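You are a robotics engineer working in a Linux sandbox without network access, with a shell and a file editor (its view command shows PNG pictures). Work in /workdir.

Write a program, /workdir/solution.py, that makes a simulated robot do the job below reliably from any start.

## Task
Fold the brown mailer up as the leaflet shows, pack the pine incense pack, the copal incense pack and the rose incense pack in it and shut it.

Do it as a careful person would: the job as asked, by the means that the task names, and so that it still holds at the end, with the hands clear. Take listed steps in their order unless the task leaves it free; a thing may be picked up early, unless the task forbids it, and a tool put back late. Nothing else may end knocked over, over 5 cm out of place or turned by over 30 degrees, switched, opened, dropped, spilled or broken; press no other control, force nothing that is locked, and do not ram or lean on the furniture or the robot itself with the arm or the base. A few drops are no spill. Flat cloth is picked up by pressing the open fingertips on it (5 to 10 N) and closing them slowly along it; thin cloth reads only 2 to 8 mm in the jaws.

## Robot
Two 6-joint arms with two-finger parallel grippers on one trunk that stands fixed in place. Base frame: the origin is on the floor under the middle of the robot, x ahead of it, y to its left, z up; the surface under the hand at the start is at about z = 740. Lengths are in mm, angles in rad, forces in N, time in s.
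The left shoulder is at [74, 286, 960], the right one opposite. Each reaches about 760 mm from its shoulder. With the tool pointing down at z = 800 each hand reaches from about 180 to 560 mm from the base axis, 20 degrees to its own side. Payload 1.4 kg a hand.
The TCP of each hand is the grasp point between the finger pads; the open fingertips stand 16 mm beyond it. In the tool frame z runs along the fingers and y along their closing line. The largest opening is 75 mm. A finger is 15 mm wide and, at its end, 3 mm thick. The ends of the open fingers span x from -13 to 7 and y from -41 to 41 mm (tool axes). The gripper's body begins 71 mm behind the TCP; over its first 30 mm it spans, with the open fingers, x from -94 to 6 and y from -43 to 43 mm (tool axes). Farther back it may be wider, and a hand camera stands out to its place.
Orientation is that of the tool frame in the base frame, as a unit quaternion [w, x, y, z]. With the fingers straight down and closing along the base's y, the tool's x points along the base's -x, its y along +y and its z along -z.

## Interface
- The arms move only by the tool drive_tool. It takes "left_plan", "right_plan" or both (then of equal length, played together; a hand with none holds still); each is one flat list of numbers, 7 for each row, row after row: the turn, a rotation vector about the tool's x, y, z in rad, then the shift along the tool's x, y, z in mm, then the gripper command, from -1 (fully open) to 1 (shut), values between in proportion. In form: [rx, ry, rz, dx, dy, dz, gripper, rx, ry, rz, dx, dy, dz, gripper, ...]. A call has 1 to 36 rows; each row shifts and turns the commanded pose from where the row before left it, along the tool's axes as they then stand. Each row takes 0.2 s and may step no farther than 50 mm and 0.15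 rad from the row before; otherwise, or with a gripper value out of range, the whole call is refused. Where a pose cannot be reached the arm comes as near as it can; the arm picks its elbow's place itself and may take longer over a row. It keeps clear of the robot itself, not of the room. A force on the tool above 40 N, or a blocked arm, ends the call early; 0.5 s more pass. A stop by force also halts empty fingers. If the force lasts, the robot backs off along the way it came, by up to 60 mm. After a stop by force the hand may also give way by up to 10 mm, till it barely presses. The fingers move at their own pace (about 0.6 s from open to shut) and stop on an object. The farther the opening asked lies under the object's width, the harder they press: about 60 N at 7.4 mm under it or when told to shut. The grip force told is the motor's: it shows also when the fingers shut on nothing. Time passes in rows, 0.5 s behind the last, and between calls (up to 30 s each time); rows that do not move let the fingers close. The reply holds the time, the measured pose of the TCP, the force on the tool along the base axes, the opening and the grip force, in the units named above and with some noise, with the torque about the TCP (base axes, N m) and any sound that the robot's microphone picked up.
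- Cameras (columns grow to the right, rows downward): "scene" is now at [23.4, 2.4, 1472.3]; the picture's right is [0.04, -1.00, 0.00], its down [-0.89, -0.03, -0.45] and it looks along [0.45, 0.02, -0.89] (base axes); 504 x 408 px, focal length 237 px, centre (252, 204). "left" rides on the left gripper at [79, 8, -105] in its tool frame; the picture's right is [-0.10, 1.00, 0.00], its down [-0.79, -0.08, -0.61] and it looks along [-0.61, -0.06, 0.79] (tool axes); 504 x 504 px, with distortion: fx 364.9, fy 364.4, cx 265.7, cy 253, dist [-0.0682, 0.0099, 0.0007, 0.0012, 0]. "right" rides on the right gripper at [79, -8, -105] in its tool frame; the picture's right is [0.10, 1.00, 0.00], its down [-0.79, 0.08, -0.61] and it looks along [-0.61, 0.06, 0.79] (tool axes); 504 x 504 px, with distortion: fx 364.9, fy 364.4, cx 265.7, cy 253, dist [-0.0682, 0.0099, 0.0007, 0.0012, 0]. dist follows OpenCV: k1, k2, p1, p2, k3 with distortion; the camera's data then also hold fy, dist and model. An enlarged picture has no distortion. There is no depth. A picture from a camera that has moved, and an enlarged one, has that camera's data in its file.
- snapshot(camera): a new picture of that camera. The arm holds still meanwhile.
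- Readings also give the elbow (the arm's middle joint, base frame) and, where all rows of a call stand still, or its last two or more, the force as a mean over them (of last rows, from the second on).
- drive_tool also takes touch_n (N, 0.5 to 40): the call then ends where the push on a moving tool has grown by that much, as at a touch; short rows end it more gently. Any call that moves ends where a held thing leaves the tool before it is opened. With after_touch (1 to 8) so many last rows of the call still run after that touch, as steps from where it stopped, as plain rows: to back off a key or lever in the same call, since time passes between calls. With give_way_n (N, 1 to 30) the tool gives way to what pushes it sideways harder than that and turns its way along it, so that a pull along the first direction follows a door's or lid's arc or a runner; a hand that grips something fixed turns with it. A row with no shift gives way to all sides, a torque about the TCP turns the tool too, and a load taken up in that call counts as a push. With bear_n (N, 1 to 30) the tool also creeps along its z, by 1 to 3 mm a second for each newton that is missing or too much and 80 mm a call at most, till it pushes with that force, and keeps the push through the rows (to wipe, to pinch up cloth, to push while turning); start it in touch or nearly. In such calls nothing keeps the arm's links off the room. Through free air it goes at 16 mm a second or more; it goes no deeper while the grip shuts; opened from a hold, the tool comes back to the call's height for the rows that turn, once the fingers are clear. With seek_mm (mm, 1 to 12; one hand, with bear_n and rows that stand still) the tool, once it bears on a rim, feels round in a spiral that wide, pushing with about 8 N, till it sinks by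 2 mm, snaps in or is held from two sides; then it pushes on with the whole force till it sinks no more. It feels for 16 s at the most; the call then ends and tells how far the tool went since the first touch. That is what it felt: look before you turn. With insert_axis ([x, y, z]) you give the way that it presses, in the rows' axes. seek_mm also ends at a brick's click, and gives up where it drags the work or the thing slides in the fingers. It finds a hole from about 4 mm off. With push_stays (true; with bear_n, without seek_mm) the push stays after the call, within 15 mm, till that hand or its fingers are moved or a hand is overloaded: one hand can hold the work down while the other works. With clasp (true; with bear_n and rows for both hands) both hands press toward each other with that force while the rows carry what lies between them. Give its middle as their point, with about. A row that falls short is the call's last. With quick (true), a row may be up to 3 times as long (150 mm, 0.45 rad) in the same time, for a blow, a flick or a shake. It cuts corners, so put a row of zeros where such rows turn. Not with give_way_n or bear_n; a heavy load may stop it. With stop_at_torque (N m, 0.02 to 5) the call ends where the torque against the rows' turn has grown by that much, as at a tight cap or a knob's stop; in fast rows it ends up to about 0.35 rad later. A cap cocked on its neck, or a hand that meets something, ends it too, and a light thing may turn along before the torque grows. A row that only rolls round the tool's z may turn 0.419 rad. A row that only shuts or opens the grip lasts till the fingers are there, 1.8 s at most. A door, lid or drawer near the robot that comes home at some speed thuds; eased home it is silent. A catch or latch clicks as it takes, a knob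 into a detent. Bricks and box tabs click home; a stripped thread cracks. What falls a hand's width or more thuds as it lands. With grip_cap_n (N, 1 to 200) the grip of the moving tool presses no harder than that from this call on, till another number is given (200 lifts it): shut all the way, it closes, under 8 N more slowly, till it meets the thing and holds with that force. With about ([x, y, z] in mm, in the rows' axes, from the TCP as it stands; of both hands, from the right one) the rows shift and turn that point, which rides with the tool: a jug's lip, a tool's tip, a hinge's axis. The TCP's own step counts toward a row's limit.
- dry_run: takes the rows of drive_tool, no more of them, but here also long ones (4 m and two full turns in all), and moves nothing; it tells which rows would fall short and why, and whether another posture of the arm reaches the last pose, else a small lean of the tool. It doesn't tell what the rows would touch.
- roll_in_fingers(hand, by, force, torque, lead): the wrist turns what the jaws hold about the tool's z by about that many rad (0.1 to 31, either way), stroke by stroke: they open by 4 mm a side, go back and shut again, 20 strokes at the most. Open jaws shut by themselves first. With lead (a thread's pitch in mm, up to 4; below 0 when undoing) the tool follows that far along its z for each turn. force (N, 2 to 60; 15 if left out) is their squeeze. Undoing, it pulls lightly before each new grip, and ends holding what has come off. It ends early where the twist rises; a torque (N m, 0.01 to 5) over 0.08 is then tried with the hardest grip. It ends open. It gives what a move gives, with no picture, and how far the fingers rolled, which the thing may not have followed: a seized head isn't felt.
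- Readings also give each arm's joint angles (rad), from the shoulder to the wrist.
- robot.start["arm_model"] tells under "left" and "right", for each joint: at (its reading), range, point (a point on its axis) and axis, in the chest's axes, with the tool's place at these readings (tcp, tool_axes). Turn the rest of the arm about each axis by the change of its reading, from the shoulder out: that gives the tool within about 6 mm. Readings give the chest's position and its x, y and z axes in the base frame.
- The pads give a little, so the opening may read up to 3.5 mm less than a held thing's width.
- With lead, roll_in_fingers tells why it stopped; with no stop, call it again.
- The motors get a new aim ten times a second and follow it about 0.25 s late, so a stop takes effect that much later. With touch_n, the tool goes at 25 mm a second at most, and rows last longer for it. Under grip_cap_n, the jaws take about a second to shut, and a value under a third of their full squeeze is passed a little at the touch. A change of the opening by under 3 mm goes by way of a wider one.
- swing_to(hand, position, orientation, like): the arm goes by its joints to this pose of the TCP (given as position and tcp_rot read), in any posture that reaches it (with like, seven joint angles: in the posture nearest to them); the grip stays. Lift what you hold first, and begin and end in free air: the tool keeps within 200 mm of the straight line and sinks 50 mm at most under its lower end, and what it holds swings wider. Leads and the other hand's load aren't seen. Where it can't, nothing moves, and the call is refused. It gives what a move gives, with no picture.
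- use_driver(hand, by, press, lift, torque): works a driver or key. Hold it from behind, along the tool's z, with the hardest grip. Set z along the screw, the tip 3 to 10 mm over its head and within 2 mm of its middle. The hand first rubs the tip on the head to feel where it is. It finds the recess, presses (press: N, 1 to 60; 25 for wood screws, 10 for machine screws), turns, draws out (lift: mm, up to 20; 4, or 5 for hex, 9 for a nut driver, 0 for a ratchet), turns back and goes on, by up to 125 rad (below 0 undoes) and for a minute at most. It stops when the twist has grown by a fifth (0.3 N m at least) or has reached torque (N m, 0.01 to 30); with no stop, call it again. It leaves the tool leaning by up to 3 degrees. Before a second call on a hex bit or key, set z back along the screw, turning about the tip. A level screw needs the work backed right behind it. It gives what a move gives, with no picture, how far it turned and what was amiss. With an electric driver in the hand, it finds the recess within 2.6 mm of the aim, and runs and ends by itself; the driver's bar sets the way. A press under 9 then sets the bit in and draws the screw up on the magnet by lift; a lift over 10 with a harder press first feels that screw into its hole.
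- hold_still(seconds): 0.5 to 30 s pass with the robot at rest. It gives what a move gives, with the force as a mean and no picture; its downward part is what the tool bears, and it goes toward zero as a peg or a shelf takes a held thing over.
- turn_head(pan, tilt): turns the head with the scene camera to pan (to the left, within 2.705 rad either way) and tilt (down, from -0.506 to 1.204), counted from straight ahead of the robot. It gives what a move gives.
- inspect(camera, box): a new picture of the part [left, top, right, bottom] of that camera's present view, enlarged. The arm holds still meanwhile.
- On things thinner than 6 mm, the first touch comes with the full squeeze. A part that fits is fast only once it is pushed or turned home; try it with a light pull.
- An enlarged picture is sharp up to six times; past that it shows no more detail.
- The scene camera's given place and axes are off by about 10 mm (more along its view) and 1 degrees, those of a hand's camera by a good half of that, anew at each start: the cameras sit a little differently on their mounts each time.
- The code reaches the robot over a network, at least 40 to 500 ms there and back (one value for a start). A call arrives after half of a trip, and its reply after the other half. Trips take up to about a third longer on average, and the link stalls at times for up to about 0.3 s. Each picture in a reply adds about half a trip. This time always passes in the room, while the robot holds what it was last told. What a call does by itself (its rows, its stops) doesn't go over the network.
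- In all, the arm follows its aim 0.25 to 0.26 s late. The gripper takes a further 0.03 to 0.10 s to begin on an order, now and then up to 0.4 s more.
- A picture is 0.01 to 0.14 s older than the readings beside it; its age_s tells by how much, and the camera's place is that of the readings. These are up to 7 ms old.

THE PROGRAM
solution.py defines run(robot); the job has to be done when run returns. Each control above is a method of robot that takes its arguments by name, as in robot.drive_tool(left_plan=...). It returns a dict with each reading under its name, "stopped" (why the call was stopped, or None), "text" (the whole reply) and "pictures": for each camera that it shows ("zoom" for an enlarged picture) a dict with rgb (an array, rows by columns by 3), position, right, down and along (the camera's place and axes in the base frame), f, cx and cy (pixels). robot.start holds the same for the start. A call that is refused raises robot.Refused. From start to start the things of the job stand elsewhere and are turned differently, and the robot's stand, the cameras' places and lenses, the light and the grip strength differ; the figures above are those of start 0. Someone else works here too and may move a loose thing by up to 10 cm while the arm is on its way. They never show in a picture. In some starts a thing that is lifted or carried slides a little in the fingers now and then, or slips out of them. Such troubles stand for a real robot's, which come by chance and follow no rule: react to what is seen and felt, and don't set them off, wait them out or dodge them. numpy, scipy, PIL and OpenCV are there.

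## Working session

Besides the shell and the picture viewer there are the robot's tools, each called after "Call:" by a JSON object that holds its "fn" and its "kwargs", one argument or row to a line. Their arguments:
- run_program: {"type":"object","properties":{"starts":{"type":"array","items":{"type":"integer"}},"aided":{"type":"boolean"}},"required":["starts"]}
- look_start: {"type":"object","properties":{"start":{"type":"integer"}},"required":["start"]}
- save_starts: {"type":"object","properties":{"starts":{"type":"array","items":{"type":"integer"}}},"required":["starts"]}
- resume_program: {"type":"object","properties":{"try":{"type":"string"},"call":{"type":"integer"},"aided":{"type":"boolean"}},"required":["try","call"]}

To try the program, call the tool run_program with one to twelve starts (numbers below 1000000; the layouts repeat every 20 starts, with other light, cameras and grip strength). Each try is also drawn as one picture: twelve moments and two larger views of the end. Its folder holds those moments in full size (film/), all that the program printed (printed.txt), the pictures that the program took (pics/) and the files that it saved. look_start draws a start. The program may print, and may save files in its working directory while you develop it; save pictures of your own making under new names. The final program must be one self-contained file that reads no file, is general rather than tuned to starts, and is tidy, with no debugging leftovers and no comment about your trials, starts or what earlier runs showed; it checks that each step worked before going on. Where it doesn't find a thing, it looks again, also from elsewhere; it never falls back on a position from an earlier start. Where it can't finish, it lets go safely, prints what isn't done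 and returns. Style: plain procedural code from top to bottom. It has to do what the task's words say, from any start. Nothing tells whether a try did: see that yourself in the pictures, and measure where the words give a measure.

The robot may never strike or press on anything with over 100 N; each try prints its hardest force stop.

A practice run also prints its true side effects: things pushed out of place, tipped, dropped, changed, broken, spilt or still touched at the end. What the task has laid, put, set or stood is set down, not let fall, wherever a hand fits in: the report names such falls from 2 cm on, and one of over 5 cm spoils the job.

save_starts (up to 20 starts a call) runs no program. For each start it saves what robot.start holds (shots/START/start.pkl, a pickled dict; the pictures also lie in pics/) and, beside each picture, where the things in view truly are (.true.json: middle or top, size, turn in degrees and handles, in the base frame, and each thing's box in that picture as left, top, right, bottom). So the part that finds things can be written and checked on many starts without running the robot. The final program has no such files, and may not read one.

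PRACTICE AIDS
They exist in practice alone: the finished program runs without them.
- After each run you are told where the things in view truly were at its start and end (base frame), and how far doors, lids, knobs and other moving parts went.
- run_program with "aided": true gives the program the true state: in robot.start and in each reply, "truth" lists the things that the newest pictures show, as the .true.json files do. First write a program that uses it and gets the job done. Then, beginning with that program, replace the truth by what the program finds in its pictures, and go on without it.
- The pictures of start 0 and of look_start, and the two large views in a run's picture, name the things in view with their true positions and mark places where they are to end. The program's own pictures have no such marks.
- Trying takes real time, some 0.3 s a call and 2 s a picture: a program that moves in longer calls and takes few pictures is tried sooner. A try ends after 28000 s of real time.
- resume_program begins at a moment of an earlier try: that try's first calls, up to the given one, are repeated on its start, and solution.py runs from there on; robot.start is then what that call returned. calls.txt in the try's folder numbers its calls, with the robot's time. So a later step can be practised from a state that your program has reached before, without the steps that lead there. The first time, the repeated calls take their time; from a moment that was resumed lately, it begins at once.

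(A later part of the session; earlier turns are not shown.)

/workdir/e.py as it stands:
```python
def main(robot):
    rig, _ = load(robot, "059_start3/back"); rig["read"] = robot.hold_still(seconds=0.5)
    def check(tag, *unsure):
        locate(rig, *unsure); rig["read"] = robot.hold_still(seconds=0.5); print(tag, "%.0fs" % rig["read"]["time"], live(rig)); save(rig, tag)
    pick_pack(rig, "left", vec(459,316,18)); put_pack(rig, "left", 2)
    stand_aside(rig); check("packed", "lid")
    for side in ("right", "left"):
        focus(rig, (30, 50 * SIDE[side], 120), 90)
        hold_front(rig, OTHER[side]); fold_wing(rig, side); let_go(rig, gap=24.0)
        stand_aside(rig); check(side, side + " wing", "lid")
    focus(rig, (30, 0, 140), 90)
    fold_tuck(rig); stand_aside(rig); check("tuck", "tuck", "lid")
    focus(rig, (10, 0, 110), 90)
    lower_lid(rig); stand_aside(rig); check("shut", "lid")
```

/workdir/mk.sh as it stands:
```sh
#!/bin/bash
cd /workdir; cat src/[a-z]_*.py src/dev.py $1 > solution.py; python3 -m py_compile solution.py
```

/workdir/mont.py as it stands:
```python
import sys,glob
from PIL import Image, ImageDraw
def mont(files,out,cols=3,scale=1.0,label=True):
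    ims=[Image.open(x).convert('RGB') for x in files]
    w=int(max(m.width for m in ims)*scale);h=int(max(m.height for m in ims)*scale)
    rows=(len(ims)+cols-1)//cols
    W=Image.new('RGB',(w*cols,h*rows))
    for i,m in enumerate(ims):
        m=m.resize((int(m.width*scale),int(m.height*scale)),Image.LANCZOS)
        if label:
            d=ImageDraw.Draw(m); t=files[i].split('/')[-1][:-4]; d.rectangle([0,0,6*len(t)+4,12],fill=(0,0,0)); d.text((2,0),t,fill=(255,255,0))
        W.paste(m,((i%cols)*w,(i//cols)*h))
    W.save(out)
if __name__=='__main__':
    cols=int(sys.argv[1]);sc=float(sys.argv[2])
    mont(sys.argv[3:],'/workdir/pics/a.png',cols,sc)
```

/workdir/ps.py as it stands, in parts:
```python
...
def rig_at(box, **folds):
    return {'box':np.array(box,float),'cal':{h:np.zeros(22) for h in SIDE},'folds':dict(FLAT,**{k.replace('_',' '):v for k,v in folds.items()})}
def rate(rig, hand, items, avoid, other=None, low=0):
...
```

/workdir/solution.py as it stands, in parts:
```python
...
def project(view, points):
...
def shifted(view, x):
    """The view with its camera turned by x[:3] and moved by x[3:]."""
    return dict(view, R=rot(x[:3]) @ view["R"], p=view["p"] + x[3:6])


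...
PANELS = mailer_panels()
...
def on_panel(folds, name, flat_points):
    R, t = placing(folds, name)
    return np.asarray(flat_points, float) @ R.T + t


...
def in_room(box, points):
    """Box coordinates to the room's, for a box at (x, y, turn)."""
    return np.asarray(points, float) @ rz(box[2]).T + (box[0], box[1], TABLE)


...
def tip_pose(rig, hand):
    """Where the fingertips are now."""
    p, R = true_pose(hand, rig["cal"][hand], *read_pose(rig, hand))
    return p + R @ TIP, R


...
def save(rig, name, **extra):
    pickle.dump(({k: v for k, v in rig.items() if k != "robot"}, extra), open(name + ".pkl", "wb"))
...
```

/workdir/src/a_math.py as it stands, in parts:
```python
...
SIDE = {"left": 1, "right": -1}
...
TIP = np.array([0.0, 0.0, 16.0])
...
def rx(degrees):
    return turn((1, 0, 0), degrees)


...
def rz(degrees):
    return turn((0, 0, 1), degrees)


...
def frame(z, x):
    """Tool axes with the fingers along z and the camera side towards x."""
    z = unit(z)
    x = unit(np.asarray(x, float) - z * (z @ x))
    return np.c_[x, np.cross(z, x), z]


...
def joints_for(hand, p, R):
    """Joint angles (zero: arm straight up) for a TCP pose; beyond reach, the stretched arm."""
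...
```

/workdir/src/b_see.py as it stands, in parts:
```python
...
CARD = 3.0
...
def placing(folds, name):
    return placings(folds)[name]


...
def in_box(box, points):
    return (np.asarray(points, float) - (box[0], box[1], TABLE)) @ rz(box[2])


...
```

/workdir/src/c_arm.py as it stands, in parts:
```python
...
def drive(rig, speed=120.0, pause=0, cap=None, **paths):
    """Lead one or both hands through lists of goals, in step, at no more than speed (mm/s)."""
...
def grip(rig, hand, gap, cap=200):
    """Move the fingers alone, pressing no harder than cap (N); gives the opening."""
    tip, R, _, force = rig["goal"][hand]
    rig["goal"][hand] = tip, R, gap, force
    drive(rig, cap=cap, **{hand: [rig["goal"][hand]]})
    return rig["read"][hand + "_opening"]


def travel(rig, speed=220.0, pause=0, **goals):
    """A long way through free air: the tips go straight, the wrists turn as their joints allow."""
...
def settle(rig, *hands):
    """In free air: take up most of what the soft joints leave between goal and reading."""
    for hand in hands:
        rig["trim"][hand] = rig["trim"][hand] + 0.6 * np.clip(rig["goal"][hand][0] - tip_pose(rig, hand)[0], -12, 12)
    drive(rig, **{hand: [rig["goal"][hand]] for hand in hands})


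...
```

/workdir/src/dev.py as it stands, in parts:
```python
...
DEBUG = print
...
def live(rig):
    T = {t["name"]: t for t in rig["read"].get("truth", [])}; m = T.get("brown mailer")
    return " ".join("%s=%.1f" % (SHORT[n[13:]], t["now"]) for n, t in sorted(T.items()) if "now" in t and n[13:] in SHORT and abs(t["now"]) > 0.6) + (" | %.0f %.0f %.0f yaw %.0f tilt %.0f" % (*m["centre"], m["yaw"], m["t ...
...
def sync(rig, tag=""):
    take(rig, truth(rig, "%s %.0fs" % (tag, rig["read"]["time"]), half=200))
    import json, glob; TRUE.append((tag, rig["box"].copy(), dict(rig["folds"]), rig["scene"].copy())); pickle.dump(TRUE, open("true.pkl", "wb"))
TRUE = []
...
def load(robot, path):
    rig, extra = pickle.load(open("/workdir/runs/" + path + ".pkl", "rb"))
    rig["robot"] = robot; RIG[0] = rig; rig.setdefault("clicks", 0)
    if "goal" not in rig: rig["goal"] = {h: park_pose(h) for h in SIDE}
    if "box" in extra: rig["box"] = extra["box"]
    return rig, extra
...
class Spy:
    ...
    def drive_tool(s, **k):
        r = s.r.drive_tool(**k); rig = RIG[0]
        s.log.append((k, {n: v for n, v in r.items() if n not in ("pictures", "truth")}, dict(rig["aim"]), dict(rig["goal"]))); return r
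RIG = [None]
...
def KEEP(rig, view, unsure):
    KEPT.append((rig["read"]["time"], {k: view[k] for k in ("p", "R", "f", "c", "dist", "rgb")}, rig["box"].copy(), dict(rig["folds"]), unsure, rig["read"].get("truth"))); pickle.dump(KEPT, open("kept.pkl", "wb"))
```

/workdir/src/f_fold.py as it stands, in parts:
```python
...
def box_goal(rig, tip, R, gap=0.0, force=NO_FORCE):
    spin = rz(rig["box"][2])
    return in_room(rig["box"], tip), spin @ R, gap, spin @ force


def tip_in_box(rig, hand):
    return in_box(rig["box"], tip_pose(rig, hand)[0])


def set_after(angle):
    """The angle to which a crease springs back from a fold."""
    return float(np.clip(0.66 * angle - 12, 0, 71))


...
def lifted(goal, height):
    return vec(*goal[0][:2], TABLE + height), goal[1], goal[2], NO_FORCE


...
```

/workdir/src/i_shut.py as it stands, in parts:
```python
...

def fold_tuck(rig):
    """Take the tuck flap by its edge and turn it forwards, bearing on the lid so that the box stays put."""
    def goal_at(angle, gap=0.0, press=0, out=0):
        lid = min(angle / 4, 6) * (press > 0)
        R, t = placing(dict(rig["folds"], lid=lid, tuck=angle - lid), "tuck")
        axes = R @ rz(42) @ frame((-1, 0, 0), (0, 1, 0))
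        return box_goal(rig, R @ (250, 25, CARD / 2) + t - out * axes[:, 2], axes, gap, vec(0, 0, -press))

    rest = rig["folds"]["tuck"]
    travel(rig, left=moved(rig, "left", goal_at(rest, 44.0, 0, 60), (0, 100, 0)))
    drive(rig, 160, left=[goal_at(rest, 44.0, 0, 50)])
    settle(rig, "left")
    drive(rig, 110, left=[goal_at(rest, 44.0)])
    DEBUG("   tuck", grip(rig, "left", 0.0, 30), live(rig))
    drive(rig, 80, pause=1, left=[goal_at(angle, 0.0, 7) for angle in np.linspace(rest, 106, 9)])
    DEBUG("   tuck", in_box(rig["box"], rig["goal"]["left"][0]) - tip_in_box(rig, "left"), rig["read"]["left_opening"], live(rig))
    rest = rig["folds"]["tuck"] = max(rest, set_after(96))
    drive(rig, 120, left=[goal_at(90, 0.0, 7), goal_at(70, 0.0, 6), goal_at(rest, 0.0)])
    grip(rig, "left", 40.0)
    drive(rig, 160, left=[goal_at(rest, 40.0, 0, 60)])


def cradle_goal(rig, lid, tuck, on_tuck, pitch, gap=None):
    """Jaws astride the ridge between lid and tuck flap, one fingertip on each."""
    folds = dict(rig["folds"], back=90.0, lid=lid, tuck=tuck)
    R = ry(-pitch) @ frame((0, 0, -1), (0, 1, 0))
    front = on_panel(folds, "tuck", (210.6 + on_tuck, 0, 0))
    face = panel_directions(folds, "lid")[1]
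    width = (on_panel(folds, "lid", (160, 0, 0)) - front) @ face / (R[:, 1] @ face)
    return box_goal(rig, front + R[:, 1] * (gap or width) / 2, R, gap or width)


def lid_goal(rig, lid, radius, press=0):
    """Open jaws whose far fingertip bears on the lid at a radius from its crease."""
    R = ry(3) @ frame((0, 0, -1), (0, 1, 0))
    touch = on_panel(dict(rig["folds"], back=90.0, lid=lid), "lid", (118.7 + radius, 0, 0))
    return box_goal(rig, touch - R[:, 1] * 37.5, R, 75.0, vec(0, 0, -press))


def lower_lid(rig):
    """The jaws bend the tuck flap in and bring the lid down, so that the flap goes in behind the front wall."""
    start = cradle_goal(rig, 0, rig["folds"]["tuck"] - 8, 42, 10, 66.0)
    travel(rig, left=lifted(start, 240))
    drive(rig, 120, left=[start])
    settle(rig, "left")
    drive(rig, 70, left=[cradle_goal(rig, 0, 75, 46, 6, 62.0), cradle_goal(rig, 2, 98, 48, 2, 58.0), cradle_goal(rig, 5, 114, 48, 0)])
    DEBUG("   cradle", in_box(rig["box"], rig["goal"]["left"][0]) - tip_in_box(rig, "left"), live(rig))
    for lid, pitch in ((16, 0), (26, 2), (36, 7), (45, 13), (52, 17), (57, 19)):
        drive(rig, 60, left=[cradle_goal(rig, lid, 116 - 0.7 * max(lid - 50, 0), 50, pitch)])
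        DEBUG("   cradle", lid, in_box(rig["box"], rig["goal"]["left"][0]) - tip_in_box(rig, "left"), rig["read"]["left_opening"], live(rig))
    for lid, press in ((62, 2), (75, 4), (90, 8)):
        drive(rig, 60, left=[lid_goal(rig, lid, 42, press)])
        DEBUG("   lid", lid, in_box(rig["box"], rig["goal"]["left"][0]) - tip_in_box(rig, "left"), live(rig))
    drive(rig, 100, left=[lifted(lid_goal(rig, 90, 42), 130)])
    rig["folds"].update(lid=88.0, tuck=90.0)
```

```bash
cd /workdir && python3 - <<'EOF'
import json,glob
for s in range(20):
    T=json.load(open(glob.glob(f'shots/{s}/pics/*scene.true.json')[0]))
    if isinstance(T,dict): T=T.get('things',T)
    if s==0: print([t['name'] for t in T])
    print(s,[(t['name'][:7],[round(x) for x in t['centre']],[round(x) for x in t.get('size',[])],round(t.get('yaw',0))) for t in T if 'leaf' in t['name'] or t['name']=='brown mailer'])
EOF
```

```text
['brown mailer', 'pine incense pack', 'brown mailer inside', 'copal incense pack', 'rose incense pack', 'brown mailer right inner wall', 'brown mailer right wall top', 'brown mailer right outer wall', 'brown mailer right back ear', 'brown mailer left front ear', 'brown mailer left outer wall', 'brown mailer right lid wing', 'brown mailer front wall', 'brown mailer right front ear', 'brown mailer left wall top', 'brown mailer left back ear']
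0 [('brown m', [307, -18, 741], [226, 95, 3], -89)]
1 [('brown m', [293, 69, 741], [226, 95, 3], -98)]
2 [('brown m', [278, -76, 741], [226, 95, 3], -118)]
3 [('brown m', [362, -10, 741], [226, 95, 3], -93)]
4 [('brown m', [353, -4, 741], [226, 95, 3], -89)]
5 [('brown m', [337, 71, 741], [226, 95, 3], -64)]
6 [('brown m', [357, 61, 741], [226, 95, 3], -95)]
7 [('brown m', [365, 4, 741], [226, 95, 3], -93)]
8 [('brown m', [307, 23, 741], [226, 95, 3], -80)]
9 [('brown m', [303, -95, 741], [226, 95, 3], -90)]
10 [('brown m', [315, -61, 741], [226, 95, 3], -88)]
11 [('brown m', [309, 12, 741], [226, 95, 3], -75)]
12 [('brown m', [238, -99, 741], [226, 95, 3], -86)]
13 [('brown m', [332, -113, 741], [226, 95, 3], -110)]
14 [('brown m', [305, 37, 741], [226, 95, 3], -86)]
15 [('brown m', [265, -24, 741], [226, 95, 3], -95)]
16 [('brown m', [318, -62, 741], [226, 95, 3], -79)]
17 [('brown m', [315, -191, 741], [226, 95, 3], -76)]
18 [('brown m', [314, 29, 741], [226, 95, 3], -79)]
19 [('brown m', [312, -91, 741], [226, 95, 3], -89)]
```

```bash
cd /workdir && python3 - <<'EOF'
s=open('src/i_shut.py').read()
a=s.index('def fold_tuck'); b=s.index('def cradle_goal')
s=s[:a]+'''def fold_tuck(rig, target=104):
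    """Take the tuck flap by its side edge and turn it forwards."""
    def goal_at(angle, gap=0.0, out=0):
        lid = min(angle / 4, 8)
        R, t = placing(dict(rig["folds"], lid=max(lid, rig["folds"]["lid"]), tuck=angle - lid), "tuck")
        axes = R @ rx(-7 * angle / target) @ rz(63 + 9 * angle / target) @ frame((-1, 0, 0), (0, -1, 0))
        return box_goal(rig, R @ (250, 66, CARD / 2) + t - out * axes[:, 2], axes, gap)

    rest = rig["folds"]["tuck"]
    travel(rig, left=goal_at(rest, 44.0, 110))
    drive(rig, 160, left=[goal_at(rest, 44.0, 55)])
    settle(rig, "left")
    drive(rig, 110, left=[goal_at(rest, 44.0)])
    DEBUG("   tuck", grip(rig, "left", 0.0), live(rig))
    for angles in np.array_split(np.linspace(rest, target, 9), 3):
        drive(rig, 80, pause=1, left=[goal_at(angle) for angle in angles])
        DEBUG("   tuck", in_box(rig["box"], rig["goal"]["left"][0]) - tip_in_box(rig, "left"), rig["read"]["left_opening"], live(rig))
    rest = rig["folds"]["tuck"] = max(rest, set_after(target - 10))
    drive(rig, 120, left=[goal_at(90), goal_at(70), goal_at(rest)])
    grip(rig, "left", 36.0)
    drive(rig, 160, left=[goal_at(rest, 36.0, 70)])


'''+s[b:]
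open('src/i_shut.py','w').write(s)
EOF
cat > t.py <<'EOF'
from ps import *
T={s+"_"+n:90 for s in SIDE for n in ("outer","top","inner","front_ear","back_ear")}
for box in ((381,0,0),(390,0,-8),(395,-40,-8),(390,60,-8),(390,-100,-8)):
    rig=rig_at(box,front=90,back=90,left_wing=90,right_wing=90,**T); print(box)
    for a in (0,104):
        lid=min(a/4,8); f=dict(rig['folds'],lid=lid,tuck=a-lid); R,t=placing(f,'tuck')
        ax=R@rx(-7*a/104)@rz(63+9*a/104)@frame((-1,0,0),(0,-1,0)); g=box_goal(rig,R@(250,66,1.5)+t,ax,0.)
        print('  tuck',a,np.degrees(joints_for('left',g[0]-g[1]@TIP,g[1])).round(),rate(rig,'left',[(g,f)],['lid','left wing'])['avoid'])
    if box[1]==0:
      for lid,tk,pitch in ((0,48,10),(0,48,20),(0,48,30),(15,75,10),(15,75,20),(15,98,10),(20,116,0),(20,116,10),(50,116,17)):
        g=cradle_goal(rig,lid,tk,52,pitch,62.)
        print('  cradle',lid,tk,pitch,in_box(rig['box'],g[0]),np.degrees(joints_for('left',g[0]-g[1]@TIP,g[1])).round())
EOF
./mk.sh e.py; python3 t.py
```

```text
(381, 0, 0)
  tuck 0 [  -8.   27.  109.   28.   62. -107.] 24.177439957646364
  tuck 104 [ -9.  38. 145. -89.  62. -71.] 8.136438555604776
  cradle 0 48 10 [ 40.4   0.  205.9] [-46.  51.  35.  86.  -7.  44.]
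  cradle 0 48 20 [ 39.    0.  211.1] [-49.  39.  58.  70. -15.  43.]
  cradle 0 48 30 [ 36.7   0.  216. ] [-52.  32.  72.  56. -23.  42.]
  cradle 15 75 10 [  2.2   0.  168.4] [-50.  40.  64.  70.  -8.  41.]
  cradle 15 75 20 [  0.8   0.  173.6] [-53.  33.  76.  58. -16.  39.]
  cradle 15 98 10 [  5.8   0.  147.9] [-49.  41.  67.  66.  -8.  41.]
  cradle 20 116 0 [  9.9   0.  122.7] [-46.  51.  54.  75.  -0.  44.]
  cradle 20 116 10 [  9.4   0.  128.1] [-49.  42.  69.  62.  -8.  41.]
  cradle 50 116 17 [-7.3  0.  90.7] [-53.  38.  87.  45. -13.  38.]
(390, 0, -8)
  tuck 0 [ -8.  39.  89.  51.  63. -91.] 24.17743995764637
  tuck 104 [ -8.  41. 135. -79.  71. -68.] 8.136438555604787
  cradle 0 48 10 [ 40.4   0.  205.9] [-46.  52.  34.  86.  -6.  52.]
  cradle 0 48 20 [ 39.    0.  211.1] [-49.  38.  59.  67. -13.  51.]
  cradle 0 48 30 [ 36.7   0.  216. ] [-51.  30.  76.  52. -20.  51.]
  cradle 15 75 10 [  2.2  -0.  168.4] [-49.  39.  65.  68.  -7.  49.]
  cradle 15 75 20 [  0.8   0.  173.6] [-52.  31.  79.  55. -14.  48.]
  cradle 15 98 10 [  5.8   0.  147.9] [-49.  40.  68.  64.  -7.  50.]
  cradle 20 116 0 [  9.9   0.  122.7] [-46.  52.  53.  75.  -0.  52.]
  cradle 20 116 10 [  9.4   0.  128.1] [-48.  42.  70.  60.  -6.  50.]
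  cradle 50 116 17 [-7.3 -0.  90.7] [-52.  36.  89.  42. -12.  47.]
(395, -40, -8)
  tuck 0 [ -14.   39.   90.   41.   62. -102.] 24.17743995764637
  tuck 104 [-14.  42. 131. -78.  65. -70.] 8.136438555604782
(390, 60, -8)
  tuck 0 [ -0.  42.  84.  69.  62. -73.] 24.177439957646364
  tuck 104 [  2.  38. 135. -70.  81. -61.] 8.136438555604787
(390, -100, -8)
  tuck 0 [ -21.   39.   91.   26.   60. -118.] 24.17743995764637
  tuck 104 [-23.  44. 128. -77.  55. -71.] 8.136438555604782
```

```bash
cd /workdir && python3 - <<'EOF'
s=open('src/i_shut.py').read()
a=s.index('def lower_lid')
s=s[:a]+'''def lower_lid(rig):
    """The jaws bend the tuck flap in and bring the lid down, so that the flap goes in behind the front wall."""
    start = cradle_goal(rig, 0, rig["folds"]["tuck"] - 12, 50, 22, 66.0)
    travel(rig, left=lifted(start, 240))
    drive(rig, 120, left=[start])
    settle(rig, "left")
    for step in ((8, 66, 52, 18, 66.0), (14, 82, 53, 12, 66.0), (17, 98, 52, 5, 64.0), (20, 116, 50, 0),
                 (30, 116, 50, 4), (40, 116, 50, 10), (48, 116, 48, 15), (54, 115, 45, 18), (59, 112, 41, 21)):
        drive(rig, 60, left=[cradle_goal(rig, *step)])
        DEBUG("   cradle", step[:2], in_box(rig["box"], rig["goal"]["left"][0]) - tip_in_box(rig, "left"), rig["read"]["left_opening"], live(rig))
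    for lid, press in ((62, 2), (75, 4), (90, 8)):
        drive(rig, 60, left=[lid_goal(rig, lid, 42, press)])
        DEBUG("   lid", lid, in_box(rig["box"], rig["goal"]["left"][0]) - tip_in_box(rig, "left"), live(rig))
    drive(rig, 100, left=[lifted(lid_goal(rig, 90, 42), 130)])
    rig["folds"].update(lid=88.0, tuck=90.0)
'''
open('src/i_shut.py','w').write(s)
EOF
./mk.sh e.py; python3 fake.py 2>&1 | cut -c1-220
```

```text
packed 27s None
  ?? grip:597 hold_front:1343 main:1545 | lpanel 1 finger45/front @0/1
  ?? hold_front:1345 main:1545 | lpanel -0 finger45/front @2/3
  ?? travel:609 fold_wing:1356 main:1545 | rreach 1 J6 @14/15; lpanel -0 finger45/front @0/15
  ?? fold_wing:1357 main:1545 | rreach 1 J6 @0/1; lpanel -0 finger45/front @0/1
  ?? fold_wing:1358 main:1545 | lpanel -0 finger45/front @0/3
  ?? fold_wing:1361 main:1545 | lpanel -0 finger45/front @0/9
  ?? fold_wing:1362 main:1545 | lpanel -0 finger45/front @0/4; rpanel 1 finger45/right wing @1/4
  ?? fold_wing:1364 main:1545 | rreach -1 J6 @7/8; lpanel -0 finger45/front @0/8; rpanel 3 finger52/tuck @0/8
  ?? let_go:896 main:1545 | rreach -1 J6 @0/7; lpanel -0 finger45/front @0/7
  ?? stand_aside:903 main:1546 | rreach -1 J6 @0/4
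right 54s None
  ?? grip:597 hold_front:1343 main:1545 | rpanel 1 finger45/front @0/1
  ?? hold_front:1345 main:1545 | rpanel -0 finger45/front @2/3
  ?? travel:609 fold_wing:1356 main:1545 | rpanel -0 finger45/front @0/15
  ?? fold_wing:1357 main:1545 | rpanel -0 finger45/front @0/1
  ?? fold_wing:1358 main:1545 | rpanel -0 finger45/front @0/3
  ?? fold_wing:1361 main:1545 | rpanel -0 finger45/front @0/9
  ?? fold_wing:1362 main:1545 | lpanel -1 finger66/left wing @0/4; rpanel -0 finger45/front @0/4
  ?? fold_wing:1364 main:1545 | lreach 6 J6 @7/8; lpanel -1 finger80/left wing @0/8; rpanel -0 finger45/front @0/8
  ?? let_go:896 main:1545 | lreach 6 J6 @0/7; rpanel -0 finger45/front @0/7
  ?? stand_aside:903 main:1546 | lreach 6 J6 @0/4
left 82s None
  ?? fold_tuck:1383 main:1548 | lreach -1 J4 @5/7
  ?? fold_tuck:1386 main:1548 | lreach 5 J4 @0/8
tuck 104s None
  ?? lower_lid:1416 main:1550 | lpanel -1 finger59/tuck @1/2
  ?? lower_lid:1416 main:1550 | lpanel -3 rail/tuck @1/2
  ?? lower_lid:1416 main:1550 | lpanel -3 rail/tuck @0/2
  ?? lower_lid:1416 main:1550 | lpanel -3 rail/tuck @0/2
  ?? lower_lid:1416 main:1550 | lpanel 3 finger87/tuck @0/1
  ?? lower_lid:1419 main:1550 | lpanel -6 motor/tuck @4/5
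  ?? lower_lid:1419 main:1550 | lpanel -5 motor/tuck @0/2
  ?? lower_lid:1419 main:1550 | lpanel -3 motor/tuck @0/2
  ?? lower_lid:1421 main:1550 | lpanel -4 rail/tuck @0/4
shut 130s None
fake ok, 130 s, 73 calls
```

Call:
{"fn": "resume_program", "kwargs": {
  "try": "059_start3",
  "call": 281,
  "aided": true
}}

```text
start 3: the program ran to its end; ended at 595 s after 91 calls; force stops 0; side effects: order mailer lid is still touched; order mailer flap is still touched; picture: runs/060_start3/film.png
truly, at the start (base frame, mm): brown mailer middle [362.0, -10.0, 741.0], turned -93.0 degrees; pine incense pack middle [450.0, 313.0, 748.0], turned -72.0 degrees; brown mailer inside top [366.0, -10.0, 743.0], turned -93.0 degrees; copal incense pack middle [530.0, -226.0, 748.0], turned -79.0 degrees; rose incense pack middle [392.0, -311.0, 748.0], turned -89.0 degrees; brown mailer right inner wall middle [352.0, -236.0, 741.0], turned to -0.0 degrees (shut 90.0, open 0.0); brown mailer right wall top middle [353.0, -198.0, 741.0], turned to -0.0 degrees (shut 90.0, open 0.0); brown mailer right outer wall middle [355.0, -159.0, 741.0], turned to -0.0 degrees (shut 90.0, open 0.0); brown mailer right back ear middle [437.0, -145.0, 741.0], turned to 0.0 degrees (shut 90.0, open 0.0); brown mailer right front ear middle [275.0, -137.0, 741.0], turned to -0.0 degrees (shut 90.0, open 0.0); brown mailer right lid wing middle [519.0, -145.0, 741.0], turned to 0.0 degrees (shut 90.0, open 0.0); mould wall middle [377.0, -455.0, 763.0], turned -90.0 degrees; blue t-shirt middle [489.0, 640.0, 742.0], its own corners (two of the hem, then the upper outer ends) [[229.0, 822.0, 742.0], [229.0, 458.0, 743.0], [616.0, 365.0, 743.0], [616.0, 915.0, 743.0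]], the middle of its top edge [713.0, 640.0, 742.0], 100% lying open; mould wall middle [346.0, -455.0, 763.0], turned -90.0 degrees; mould wall middle [408.0, -455.0, 763.0], turned -90.0 degrees; mould wall middle [315.0, -455.0, 763.0], turned -90.0 degrees
truly, at the end (base frame, mm): brown mailer middle [277.0, 307.0, 741.0], turned -53.0 degrees; pine incense pack middle [278.0, 308.0, 783.0], turned -143.0 degrees; brown mailer inside top [281.0, 310.0, 743.0], turned -53.0 degrees; copal incense pack middle [280.0, 316.0, 767.0], turned -143.0 degrees; rose incense pack middle [278.0, 313.0, 751.0], turned -143.0 degrees; brown mailer tuck flap middle [338.0, 353.0, 934.0], turned to -1.6 degrees (shut 90.0, open 0.0); brown mailer lid middle [328.0, 346.0, 857.0], turned to -0.1 degrees (shut 90.0, open 0.0); brown mailer right lid wing middle [372.0, 246.0, 860.0], turned to 81.5 degrees (shut 90.0, open 0.0); brown mailer back wall middle [319.0, 339.0, 777.0], turned to 82.0 degrees (shut 90.0, open 0.0); brown mailer left lid wing middle [253.0, 449.0, 856.0], turned to -6.6 degrees (shut 90.0, open 0.0); brown mailer right wall top middle [344.0, 220.0, 813.0], turned to 76.4 degrees (shut 90.0, open 0.0); brown mailer left wall top middle [211.0, 395.0, 813.0], turned to 80.4 degrees (shut 90.0, open 0.0); brown mailer front wall middle [238.0, 278.0, 777.0], turned to 87.4 degrees (shut 90.0, open 0.0); brown mailer right inner wall middle [342.0, 223.0, 779.0], turned to 102.9 degrees (shut 90.0, open 0.0); mould wall middle [315.0, -455.0, 763.0], turned -90.0 degrees; brown mailer right outer wall middle [346.0, 217.0, 777.0], turned to 89.7 degrees (shut 90.0, open 0.0)
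truly, parts that move: brown mailer right inner wall turns from 90 (shut) to 0 (open) degrees: -0 at the start, -0 to 102.9 on the way, 102.9 at the end; brown mailer right wall top turns from 90 (shut) to 0 (open) degrees: -0 at the start, -0 to 77.2 on the way, 76.4 at the end; brown mailer right outer wall turns from 90 (shut) to 0 (open) degrees: -0 at the start, -0 to 89.7 on the way, 89.7 at the end; brown mailer right back ear turns from 90 (shut) to 0 (open) degrees: 0 at the start, 0 to 89.4 on the way, 89.4 at the end; brown mailer right front ear turns from 90 (shut) to 0 (open) degrees: -0 at the start, -0 to -0 on the way, -0 at the end; brown mailer right lid wing turns from 90 (shut) to 0 (open) degrees: 0 at the start, 0 to 157.7 on the way, 81.5 at the end; brown mailer left lid wing turns from 90 (shut) to 0 (open) degrees: -8.3 at the start, -9 to -4.3 on the way, -6.6 at the end; brown mailer left wall top turns from 90 (shut) to 0 (open) degrees: 81.3 at the start, 80.4 to 81.3 on the way, 80.4 at the end
-0.5 -1.  -1.2] 0.0 B=81.7 F=87.6 Lbe=89.3 Li=98.9 Lw=-6.6 Lt=80.5 | 369 -26 741 yaw -93 tilt 0
   tuck [ 0.4 -0.5 -1.2] 0.0 B=81.7 F=87.6 Lbe=89.3 Li=98.9 Lw=-6.6 Lt=80.5 | 369 -26 741 yaw -93 tilt 0
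   locate [ -4.  -21.7  -3.5] {'tuck': np.float64(0.4), 'lid': np.float64(-1.1)} missed 0.004
tuck 565s Ri=102.8 Rw=81.7 Ro=89.7 Rt=76.4 | 369 -26 741 yaw -93 tilt 0
focus | Ri=102.8 Rw=81.7 Ro=89.7 Rt=76.4 | 369 -26 741 yaw -93 tilt 0
   cradle (8, 66) [-4.7 -4.6 11.4] 66.2 B=85.7 F=87.6 Lbe=89.4 Li=98.9 Lw=-6.6 Lt=80.5 LID=6.7 Rw=81.6 Rt=76.4 TUCK=2.8 | 369 -26 743 yaw -93 tilt 2
   cradle (14, 82) [-7.   4.3 -3.6] 66.2 B=85.8 F=87.6 Li=98.9 Lw=-6.6 Lt=80.5 LID=6.8 Rbe=89.4 Ri=102.8 Rw=81.6 Rt=76.4 TUCK=2.6 | 369 -26 744 yaw -93 tilt 3
   cradle (17, 98) [-7.3  3.2 -4.3] 64.3 B=86.5 F=87.5 Li=98.9 Lw=-6.6 Lt=80.4 LID=5.0 Rbe=89.4 Ri=102.8 Rw=81.6 Rt=76.4 TUCK=1.9 | 359 -26 741 yaw -94 tilt 0
   cradle (20, 116) [-13.2   4.7 -23.5] 50.2 B=86.8 F=87.5 Lw=-6.6 Lt=80.4 LID=4.2 Rbe=89.4 Ri=102.8 Rw=81.6 Ro=89.7 Rt=76.4 | 359 -26 741 yaw -94 tilt 0
   cradle (30, 116) [-22.2   6.1 -31.8] 52.9 B=86.8 F=87.5 Lw=-6.6 Lt=80.4 LID=4.2 Rbe=89.4 Ri=102.8 Rw=81.6 Ro=89.7 Rt=76.4 TUCK=2.6 | 359 -26 741 yaw -94 tilt 0
   cradle (40, 116) [-27.9   5.3 -39.8] 54.5 B=86.7 F=87.5 Lw=-6.6 Lt=80.4 LID=6.9 Rbe=89.4 Ri=102.8 Rw=81.6 Ro=89.7 Rt=76.4 TUCK=4.9 | 359 -26 741 yaw -94 tilt 0
   cradle (48, 116) [-29.8   5.5 -45.6] 54.8 B=86.7 F=87.5 Lw=-6.6 Lt=80.4 LID=8.9 Rbe=89.4 Ri=102.8 Rw=81.6 Ro=89.7 Rt=76.4 TUCK=7.2 | 359 -26 741 yaw -94 tilt 0
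   cradle (54, 115) [-31.2   5.8 -48.8] 53.7 B=86.7 F=87.5 Lw=-6.6 Lt=80.4 LID=10.5 Rbe=89.4 Ri=102.8 Rw=81.6 Ro=89.7 Rt=76.4 TUCK=9.5 | 359 -26 741 yaw -94 tilt 0
   cradle (59, 112) [-29.4   5.8 -49. ] 51.3 B=86.7 F=87.5 Lw=-6.6 Lt=80.4 LID=13.1 Rbe=89.4 Ri=102.8 Rw=81.6 Ro=89.7 Rt=76.4 TUCK=12.6 | 359 -26 741 yaw -94 tilt 0
   lid 62 [-36.8   5.3 -47.4] B=86.5 F=87.5 Lw=-6.6 Lt=80.4 LID=3.2 Rbe=89.4 Ri=102.9 Rw=81.6 Ro=89.7 Rt=76.4 TUCK=2.8 | 359 -26 741 yaw -94 tilt 0
   lid 75 [-41.8   6.5 -55.3] B=86.3 F=87.5 Lw=-6.6 Lt=80.4 LID=3.2 Rbe=89.4 Ri=102.9 Rw=81.6 Ro=89.7 Rt=76.4 TUCK=3.1 | 359 -26 742 yaw -94 tilt 0
   lid 90 [-57.    7.7 -60.1] B=79.4 F=87.5 Lw=-6.6 Lt=80.4 LID=9.8 Rbe=89.4 Ri=102.9 Rw=81.6 Ro=89.7 Rt=76.4 TUCK=10.4 | 359 -26 744 yaw -94 tilt 3
   locate [ 8.   4.  -0.8] {'lid': np.float64(34.0)} missed 0.222
shut 595s B=82.0 F=87.4 Lw=-6.6 Lt=80.4 Rbe=89.4 Ri=102.9 Rw=81.5 Rt=76.4 TUCK=-1.6 | 277 307 741 yaw -53 tilt 0
```

```bash
cd /workdir && head -24 runs/060_start3/printed.txt | cut -c1-200; ls runs/060_start3 runs/060_start3/pics | tail -30
```

```text
   pack [459. 316.  18.] [-1.  -1.9  0. ] 0.78
   width 35.6 [1.5 1.1 0.2]
   pitch 0.0
   put [  5.4 -10.6  46.5] 35.6 B=90.1 F=87.8 Lbe=89.4 Li=98.6 Lt=80.7 Rbe=89.4 Ri=102.5 Ro=89.7 Rt=76.8 | 372 -4 741 yaw -90 tilt 0
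   locate [-0.1 -0.  -0. ] {'lid': np.float64(-0.8)} missed 0.000
packed 483s Lw=-8.3 Lt=80.7 Rt=76.8 | 372 -4 741 yaw -90 tilt 0
focus | Lw=-8.3 Lt=80.7 Rt=76.8 | 372 -4 741 yaw -90 tilt 0
      live B=88.0 F=87.4 Lbe=89.4 Li=98.8 Lt=80.5 Rbe=89.4 Ri=102.7 Rw=134.2 Ro=89.7 Rt=76.5 | 371 -4 741 yaw -89 tilt 0
   wing [-6.3  3.5  1.6] 20.5 F=87.4 Lbe=89.4 Li=98.9 Lt=80.5 LID=2.2 Rbe=89.4 Ri=102.8 Rw=157.7 Ro=89.7 Rt=76.5 | 371 -5 741 yaw -89 tilt 0
   locate [-0.6 -0.1  0.1] {'right wing': np.float64(82.7), 'lid': np.float64(-1.1)} missed 0.000
right 513s Lw=-8.3 Lt=80.5 Rw=81.7 Rt=76.5 | 371 -5 741 yaw -89 tilt 0
focus | Lw=-8.3 Lt=80.5 Rw=81.7 Rt=76.5 | 371 -5 741 yaw -89 tilt 0
      live F=87.6 Lbe=89.3 Li=98.9 Lw=-5.8 Lo=89.6 Lt=80.5 LID=3.3 Rbe=89.4 Ri=102.8 Ro=89.7 Rt=76.4 | 373 -4 741 yaw -90 tilt 0
   wing [-11.3  -5.    1.3] 20.5 F=87.6 Lbe=89.4 Li=98.9 Lw=-4.3 Lt=80.5 LID=3.7 Rbe=89.4 Ri=102.8 Ro=89.7 Rt=76.4 | 373 -4 741 yaw -90 tilt 0
   locate [ 2.   0.1 -0. ] {'left wing': np.float64(-7.3), 'lid': np.float64(-1.3)} missed 0.000
left 541s Lw=-6.6 Lt=80.5 Rw=81.7 Rt=76.4 | 374 -4 741 yaw -90 tilt 0
focus | Lw=-6.6 Lt=80.5 Rw=81.7 Rt=76.4 | 374 -4 741 yaw -90 tilt 0
   tuck 0.0 B=81.7 Lbe=89.3 Li=98.9 Lw=-6.6 Lt=80.5 | 369 -26 741 yaw -93 tilt 0
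   tuck [ 0.  -0.2  0.7] 0.0 B=81.7 Lbe=89.3 Li=98.9 Lw=-6.6 Lt=80.5 | 369 -26 741 yaw -93 tilt 0
   tuck [-0.5 -1.  -1.2] 0.0 B=81.7 F=87.6 Lbe=89.3 Li=98.9 Lw=-6.6 Lt=80.5 | 369 -26 741 yaw -93 tilt 0
   tuck [ 0.4 -0.5 -1.2] 0.0 B=81.7 F=87.6 Lbe=89.3 Li=98.9 Lw=-6.6 Lt=80.5 | 369 -26 741 yaw -93 tilt 0
   locate [ -4.  -21.7  -3.5] {'tuck': np.float64(0.4), 'lid': np.float64(-1.1)} missed 0.004
tuck 565s Ri=102.8 Rw=81.7 Ro=89.7 Rt=76.4 | 369 -26 741 yaw -93 tilt 0
focus | Ri=102.8 Rw=81.7 Ro=89.7 Rt=76.4 | 369 -26 741 yaw -93 tilt 0
right.pkl
shut.pkl
solution.py
tuck.pkl

runs/060_start3/pics:
336_left.json
336_left.png
342_left.json
342_left.png
347_left.json
347_left.png
354_zoom.json
354_zoom.png
356_zoom.json
356_zoom.png
372_zoom.json
372_zoom.png
374_zoom.json
374_zoom.png
390_zoom.json
390_zoom.png
392_zoom.json
392_zoom.png
406_zoom.json
406_zoom.png
408_zoom.json
408_zoom.png
428_zoom.json
428_zoom.png
```

View /workdir/runs/060_start3/film.png

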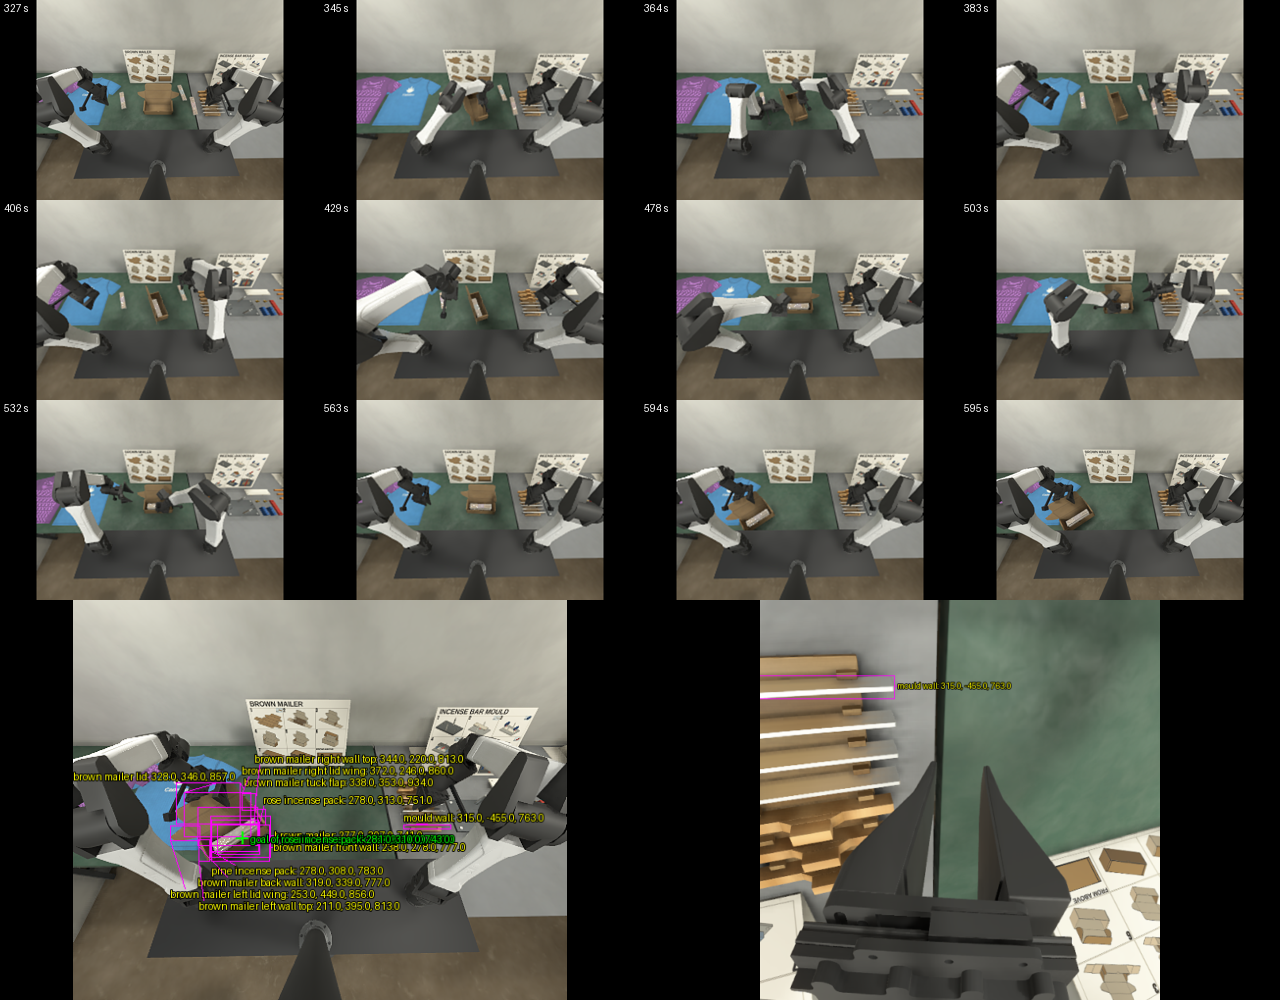

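```bash
cd /workdir && ls runs/060_start3/film; cat lg.py; grep -n "" runs/060_start3/calls.txt | sed -n '372,400p' | cut -c1-100; python3 mont.py 2 1.2 runs/060_start3/pics/374_zoom.png runs/060_start3/pics/372_zoom.png
```

```text
00_327s.png
01_345s.png
02_364s.png
03_383s.png
04_406s.png
05_429s.png
06_478s.png
07_503s.png
08_532s.png
09_563s.png
10_594s.png
11_595s.png
import pickle,sys,numpy as np,runpy,glob
from scipy.spatial.transform import Rotation
G=runpy.run_path('solution.py')
np.set_printoptions(precision=1,suppress=True,linewidth=200)
run=sys.argv[1]; a,b=int(sys.argv[2]),int(sys.argv[3])
cal=pickle.load(open(sys.argv[4] if len(sys.argv)>4 else 'runs/047_start3/B.pkl','rb'))[0]['cal']
for i,(k,r,aim,goal) in list(enumerate(pickle.load(open('runs/%s/log.pkl'%run,'rb'))))[a:b or None]:
    o='%d %.0fs'%(i,r['time'])
    for h in ('left','right'):
        if h+'_plan' in k:
            p,R=G['tip_pose']({'cal':cal,'read':r},h); g=goal[h]
            o+=' | %s n%d goal %s miss %s rot %s F %s want %s gap %.0f'%(h[0],len(k[h+'_plan'])//7,g[0],p-g[0],np.degrees(G['rotvec'](R@g[1].T)),np.array(r[h+'_force']),g[3],r[h+'_opening'])
    print(o)
372:372 595.3 s hold_still
```

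View /workdir/pics/a.png

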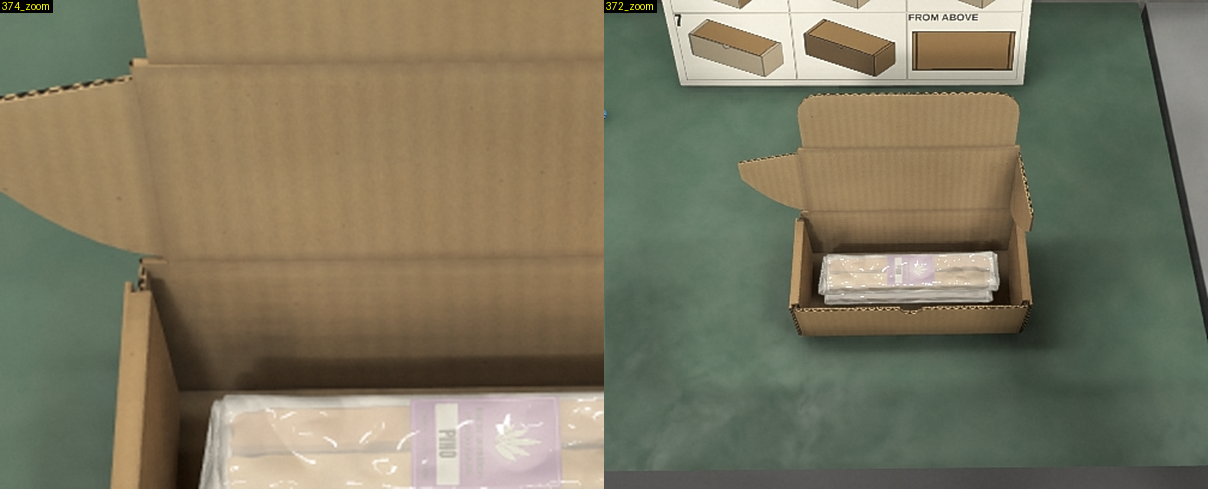

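```bash
cd /workdir && cat > lg.py <<'EOF'
import pickle,sys,numpy as np,runpy,glob
G=runpy.run_path('solution.py')
np.set_printoptions(precision=0,suppress=True,linewidth=200)
run=sys.argv[1]; a,b=float(sys.argv[2]),float(sys.argv[3])
rig=pickle.load(open(sorted(p for p in glob.glob('runs/%s/*.pkl'%run) if p.split('/')[-1] not in ('log.pkl','kept.pkl','true.pkl'))[0] if len(sys.argv)<5 else sys.argv[4],'rb'))[0]
for i,row in enumerate(pickle.load(open('runs/%s/log.pkl'%run,'rb'))):
    k,r,aim,goal=row[:4]; box=row[4] if len(row)>4 else rig['box']
    if not a<=r['time']<=b: continue
    o='%.1f'%r['time']; S=G['rz'](-box[2])
    for h in ('left','right'):
        if h+'_plan' in k:
            p,R=G['tip_pose']({'cal':rig['cal'],'read':r},h); g=goal[h]
            o+=' | %s n%d %s miss %s rot %s F %s gap %.0f'%(h[0],len(k[h+'_plan'])//7,G['in_box'](box,g[0]),S@(p-g[0]),S@np.degrees(G['rotvec'](R@g[1].T)),S@np.array(r[h+'_force']),r[h+'_opening'])
    print(o.replace('. ',' ').replace('.]',']').replace('  ',' '),row[5] if len(row)>5 else '')
EOF
sed -i 's/dict(rig\["aim"\]), dict(rig\["goal"\])))/dict(rig["aim"]), dict(rig["goal"]), rig.get("box"), live({"read": r})))/' src/dev.py; python3 lg.py 060_start3 492 556 runs/060_start3/left.pkl; python3 mont.py 2 1 runs/060_start3/film/07_503s.png runs/060_start3/film/08_532s.png
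```

```text
494.9 | r n15 [ 104 -199 125] miss [ 0 -3 1] rot [-0 -0 -0] F [ 1 -2 -1] gap 75 
495.7 | r n1 [ 104 -199 125] miss [ 2 -1 1] rot [-0 -0 -0] F [ 1 -1 0] gap 75 
496.9 | r n3 [ 104 -149 125] miss [ 2 0 -2] rot [ 0 -0 -0] F [ 5 -3 -1] gap 75 
499.8 | r n9 [ 39 -70 125] miss [ 0 -0 -1] rot [ 0 1 -1] F [ 1 -1 0] gap 52 
501.2 | r n4 [ 36 -59 125] miss [ 6 -4 -2] rot [-0 -0 -1] F [ 2 -2 -0] gap 20 
503.4 | r n8 [ 38 -194 125] miss [2 3 1] rot [ 1 0 -0] F [-5 4 1] gap 75 
505.6 | l n7 [-49 40 110] miss [-1 -0 -5] rot [1 0 0] F [ 2 -1 -1] gap 24 
507.0 | l n4 [-49 170 110] miss [ 2 -2 -3] rot [ 1 -0 0] F [ 3 -2 0] gap 24 | r n4 [ 38 -194 125] miss [2 2 1] rot [ 1 0 -0] F [-1 2 1] gap 75 
510.6 | l n15 [-46 343 160] miss [-2 -2 2] rot [ 1 -0 -0] F [-5 -2 -2] gap 24 | r n15 [ -58 -337 160] miss [ 2 1 -0] rot [0 0 0] F [ 5 -2 0] gap 75 
515.9 | r n12 [-51 -40 100] miss [ 0 -2 1] rot [ 0 1 -1] F [-3 -3 -0] gap 26 
516.7 | r n1 [-51 -40 100] miss [0 0 1] rot [ 0 1 -0] F [-1 -1 -0] gap 26 
518.1 | r n4 [-51 -40 14] miss [2 3 3] rot [ 1 0 -0] F [ 0 -1 1] gap 26 
519.1 | r n1 [-51 -40 14] miss [2 3 3] rot [ 1 -0 0] F [-1 0 2] gap 2 
520.3 | r n3 [-50 -40  7] miss [2 0 8] rot [ 0 -0 0] F [-3 -2 19] gap 2 
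523.9 | l n15 [110 198 125] miss [-2 2 1] rot [ 1 -0 1] F [-4 -2 1] gap 75 
524.7 | l n1 [110 198 125] miss [-1 1 0] rot [ 1 -0 0] F [-3 -1 0] gap 75 
525.9 | l n3 [110 148 125] miss [-0 1 -4] rot [1 0 1] F [ 5 2 -1] gap 75 
528.4 | l n9 [ 38 70 125] miss [ 5 2 -3] rot [ 1 -1 1] F [3 1 0] gap 52 
529.8 | l n4 [ 35 59 125] miss [11 5 -1] rot [ 1 -2 2] F [ 3 3 -1] gap 20 
532.0 | l n8 [ 37 194 125] miss [-1 -3 -0] rot [ 1 -0 0] F [-3 -2 1] gap 75 
534.2 | r n7 [-50 -40 110] miss [ 1 -1 -3] rot [0 1 0] F [-2 0 -3] gap 24 
535.6 | l n4 [ 37 194 125] miss [ 0 -2 -0] rot [ 1 -0 0] F [-1 -1 0] gap 75 | r n4 [ -49 -170 110] miss [ 5 2 -2] rot [-0 -0 -0] F [2 1 0] gap 24 
539.2 | l n15 [-46 343 160] miss [-0 -2 -2] rot [ 0 -0 -0] F [-3 -1 -1] gap 75 | r n15 [ -58 -337 160] miss [ 2 2 -1] rot [ 0 -0 0] F [-2 1 -0] gap 24 
544.9 | l n15 [ 51 164 254] miss [-1 0 -2] rot [ 1 -0 0] F [5 2 0] gap 44 
546.0 | l n2 [ 51 115 229] miss [ 0 0 -4] rot [ 1 -0 0] F [4 2 0] gap 44 
546.8 | l n1 [ 51 115 229] miss [ 1 0 -2] rot [ 1 -0 0] F [ 2 1 -0] gap 44 
548.1 | l n3 [ 50 66 204] miss [ 5 2 10] rot [-1 -2 0] F [5 2 0] gap 44 
549.3 | l n1 [ 50 66 204] miss [1 1 6] rot [-1 -1 0] F [-0 1 1] gap 0 
551.1 | l n6 [ 22 66 200] miss [-0 0 -1] rot [1 1 0] F [ 2 0 -2] gap 0 
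553.1 | l n7 [ 1 66 181] miss [1 1 1] rot [ 1 -0 0] F [-0 -0 2] gap 0 
555.1 | l n7 [ -1 66 155] miss [-0 1 1] rot [1 0 0] F [-1 -0 2] gap 0 
```

View /workdir/pics/a.png

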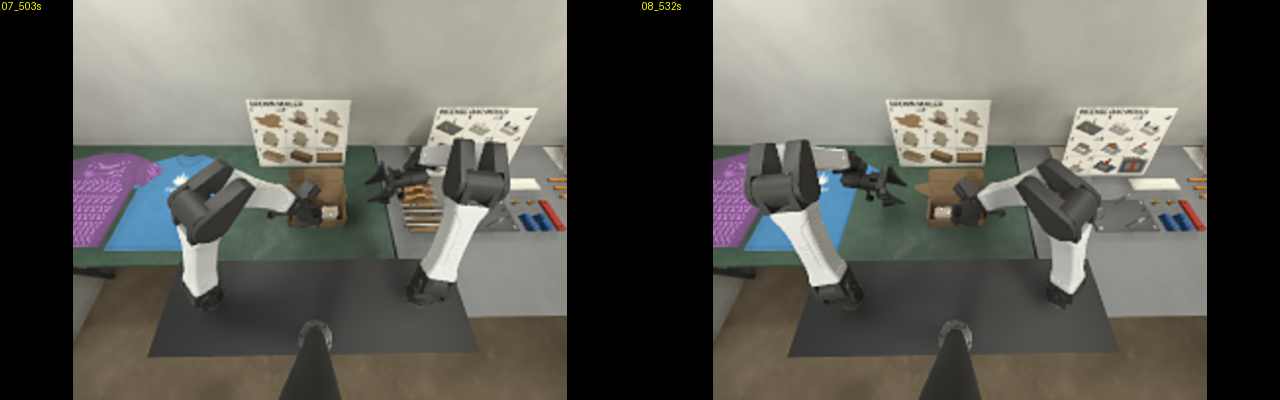

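```bash
cd /workdir && cat > ov.py <<'EOF'
import pickle,sys,numpy as np,runpy,cv2
from PIL import Image
G=runpy.run_path('solution.py'); globals().update({k:v for k,v in G.items() if not k.startswith('__')})
rig=pickle.load(open('runs/060_start3/left.pkl','rb'))[0]; log=pickle.load(open('runs/060_start3/log.pkl','rb'))
view=shifted(rig['head'],rig['scene']); out=[]
for f,t,h,c in (('07_503s',503.4,'right',(330,150)),('08_532s',532.0,'left',(130,150))):
    r=min(log,key=lambda l:abs(l[1]['time']-t))[1]; p,R=tip_pose({'cal':rig['cal'],'read':r},h)
    im=np.array(Image.open('runs/060_start3/film/%s.png'%f).convert('RGB')); print(im.shape)
    K=6; c=np.array(c)-(50,0); im=cv2.resize(im[c[1]:c[1]+80,c[0]:c[0]+150 if h=='left' else c[0]+100],None,fx=K,fy=K,interpolation=cv2.INTER_CUBIC)
    for s in (-1,1):
        for q in ((0,s*39,0),(6,s*39,-70),(-65,s*39,-70)):
            x=(project(view,p+R@q)+.5-c)*K; cv2.circle(im,tuple(x.astype(int)),3,(255,0,0),-1)
    for q in PANELS['lid'][3]+PANELS['tuck'][3]:
        x=(project(view,in_room(rig['box'],on_panel(rig['folds'],'lid',(*q,1.5))))+.5-c)*K; cv2.circle(im,tuple(x.astype(int)),2,(255,255,0),-1)
    out.append(im)
Image.fromarray(np.hstack(out)).save('pics/a.png')
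for h in SIDE: print(h,np.degrees(rig['cal'][h][:6]).round(1),rig['cal'][h][6:10].round(4),np.degrees(rig['cal'][h][10:13]).round(2),rig['cal'][h][13:16].round(1))
EOF
python3 ov.py
```

```text
(400, 640, 3)
(400, 640, 3)
left [ 0.4 -0.3 -0.3 -2.5 -0.2 -0.3] [0. 0. 0. 0.] [ 0.2 -1.2  0.1] [-2.5 -1.8 -1.5]
right [ 0.8 -0.3 -0.4 -2.2  2.3 -2.7] [0. 0. 0. 0.] [-0.1 -0.4  0.3] [2.5 1.8 0.8]
```

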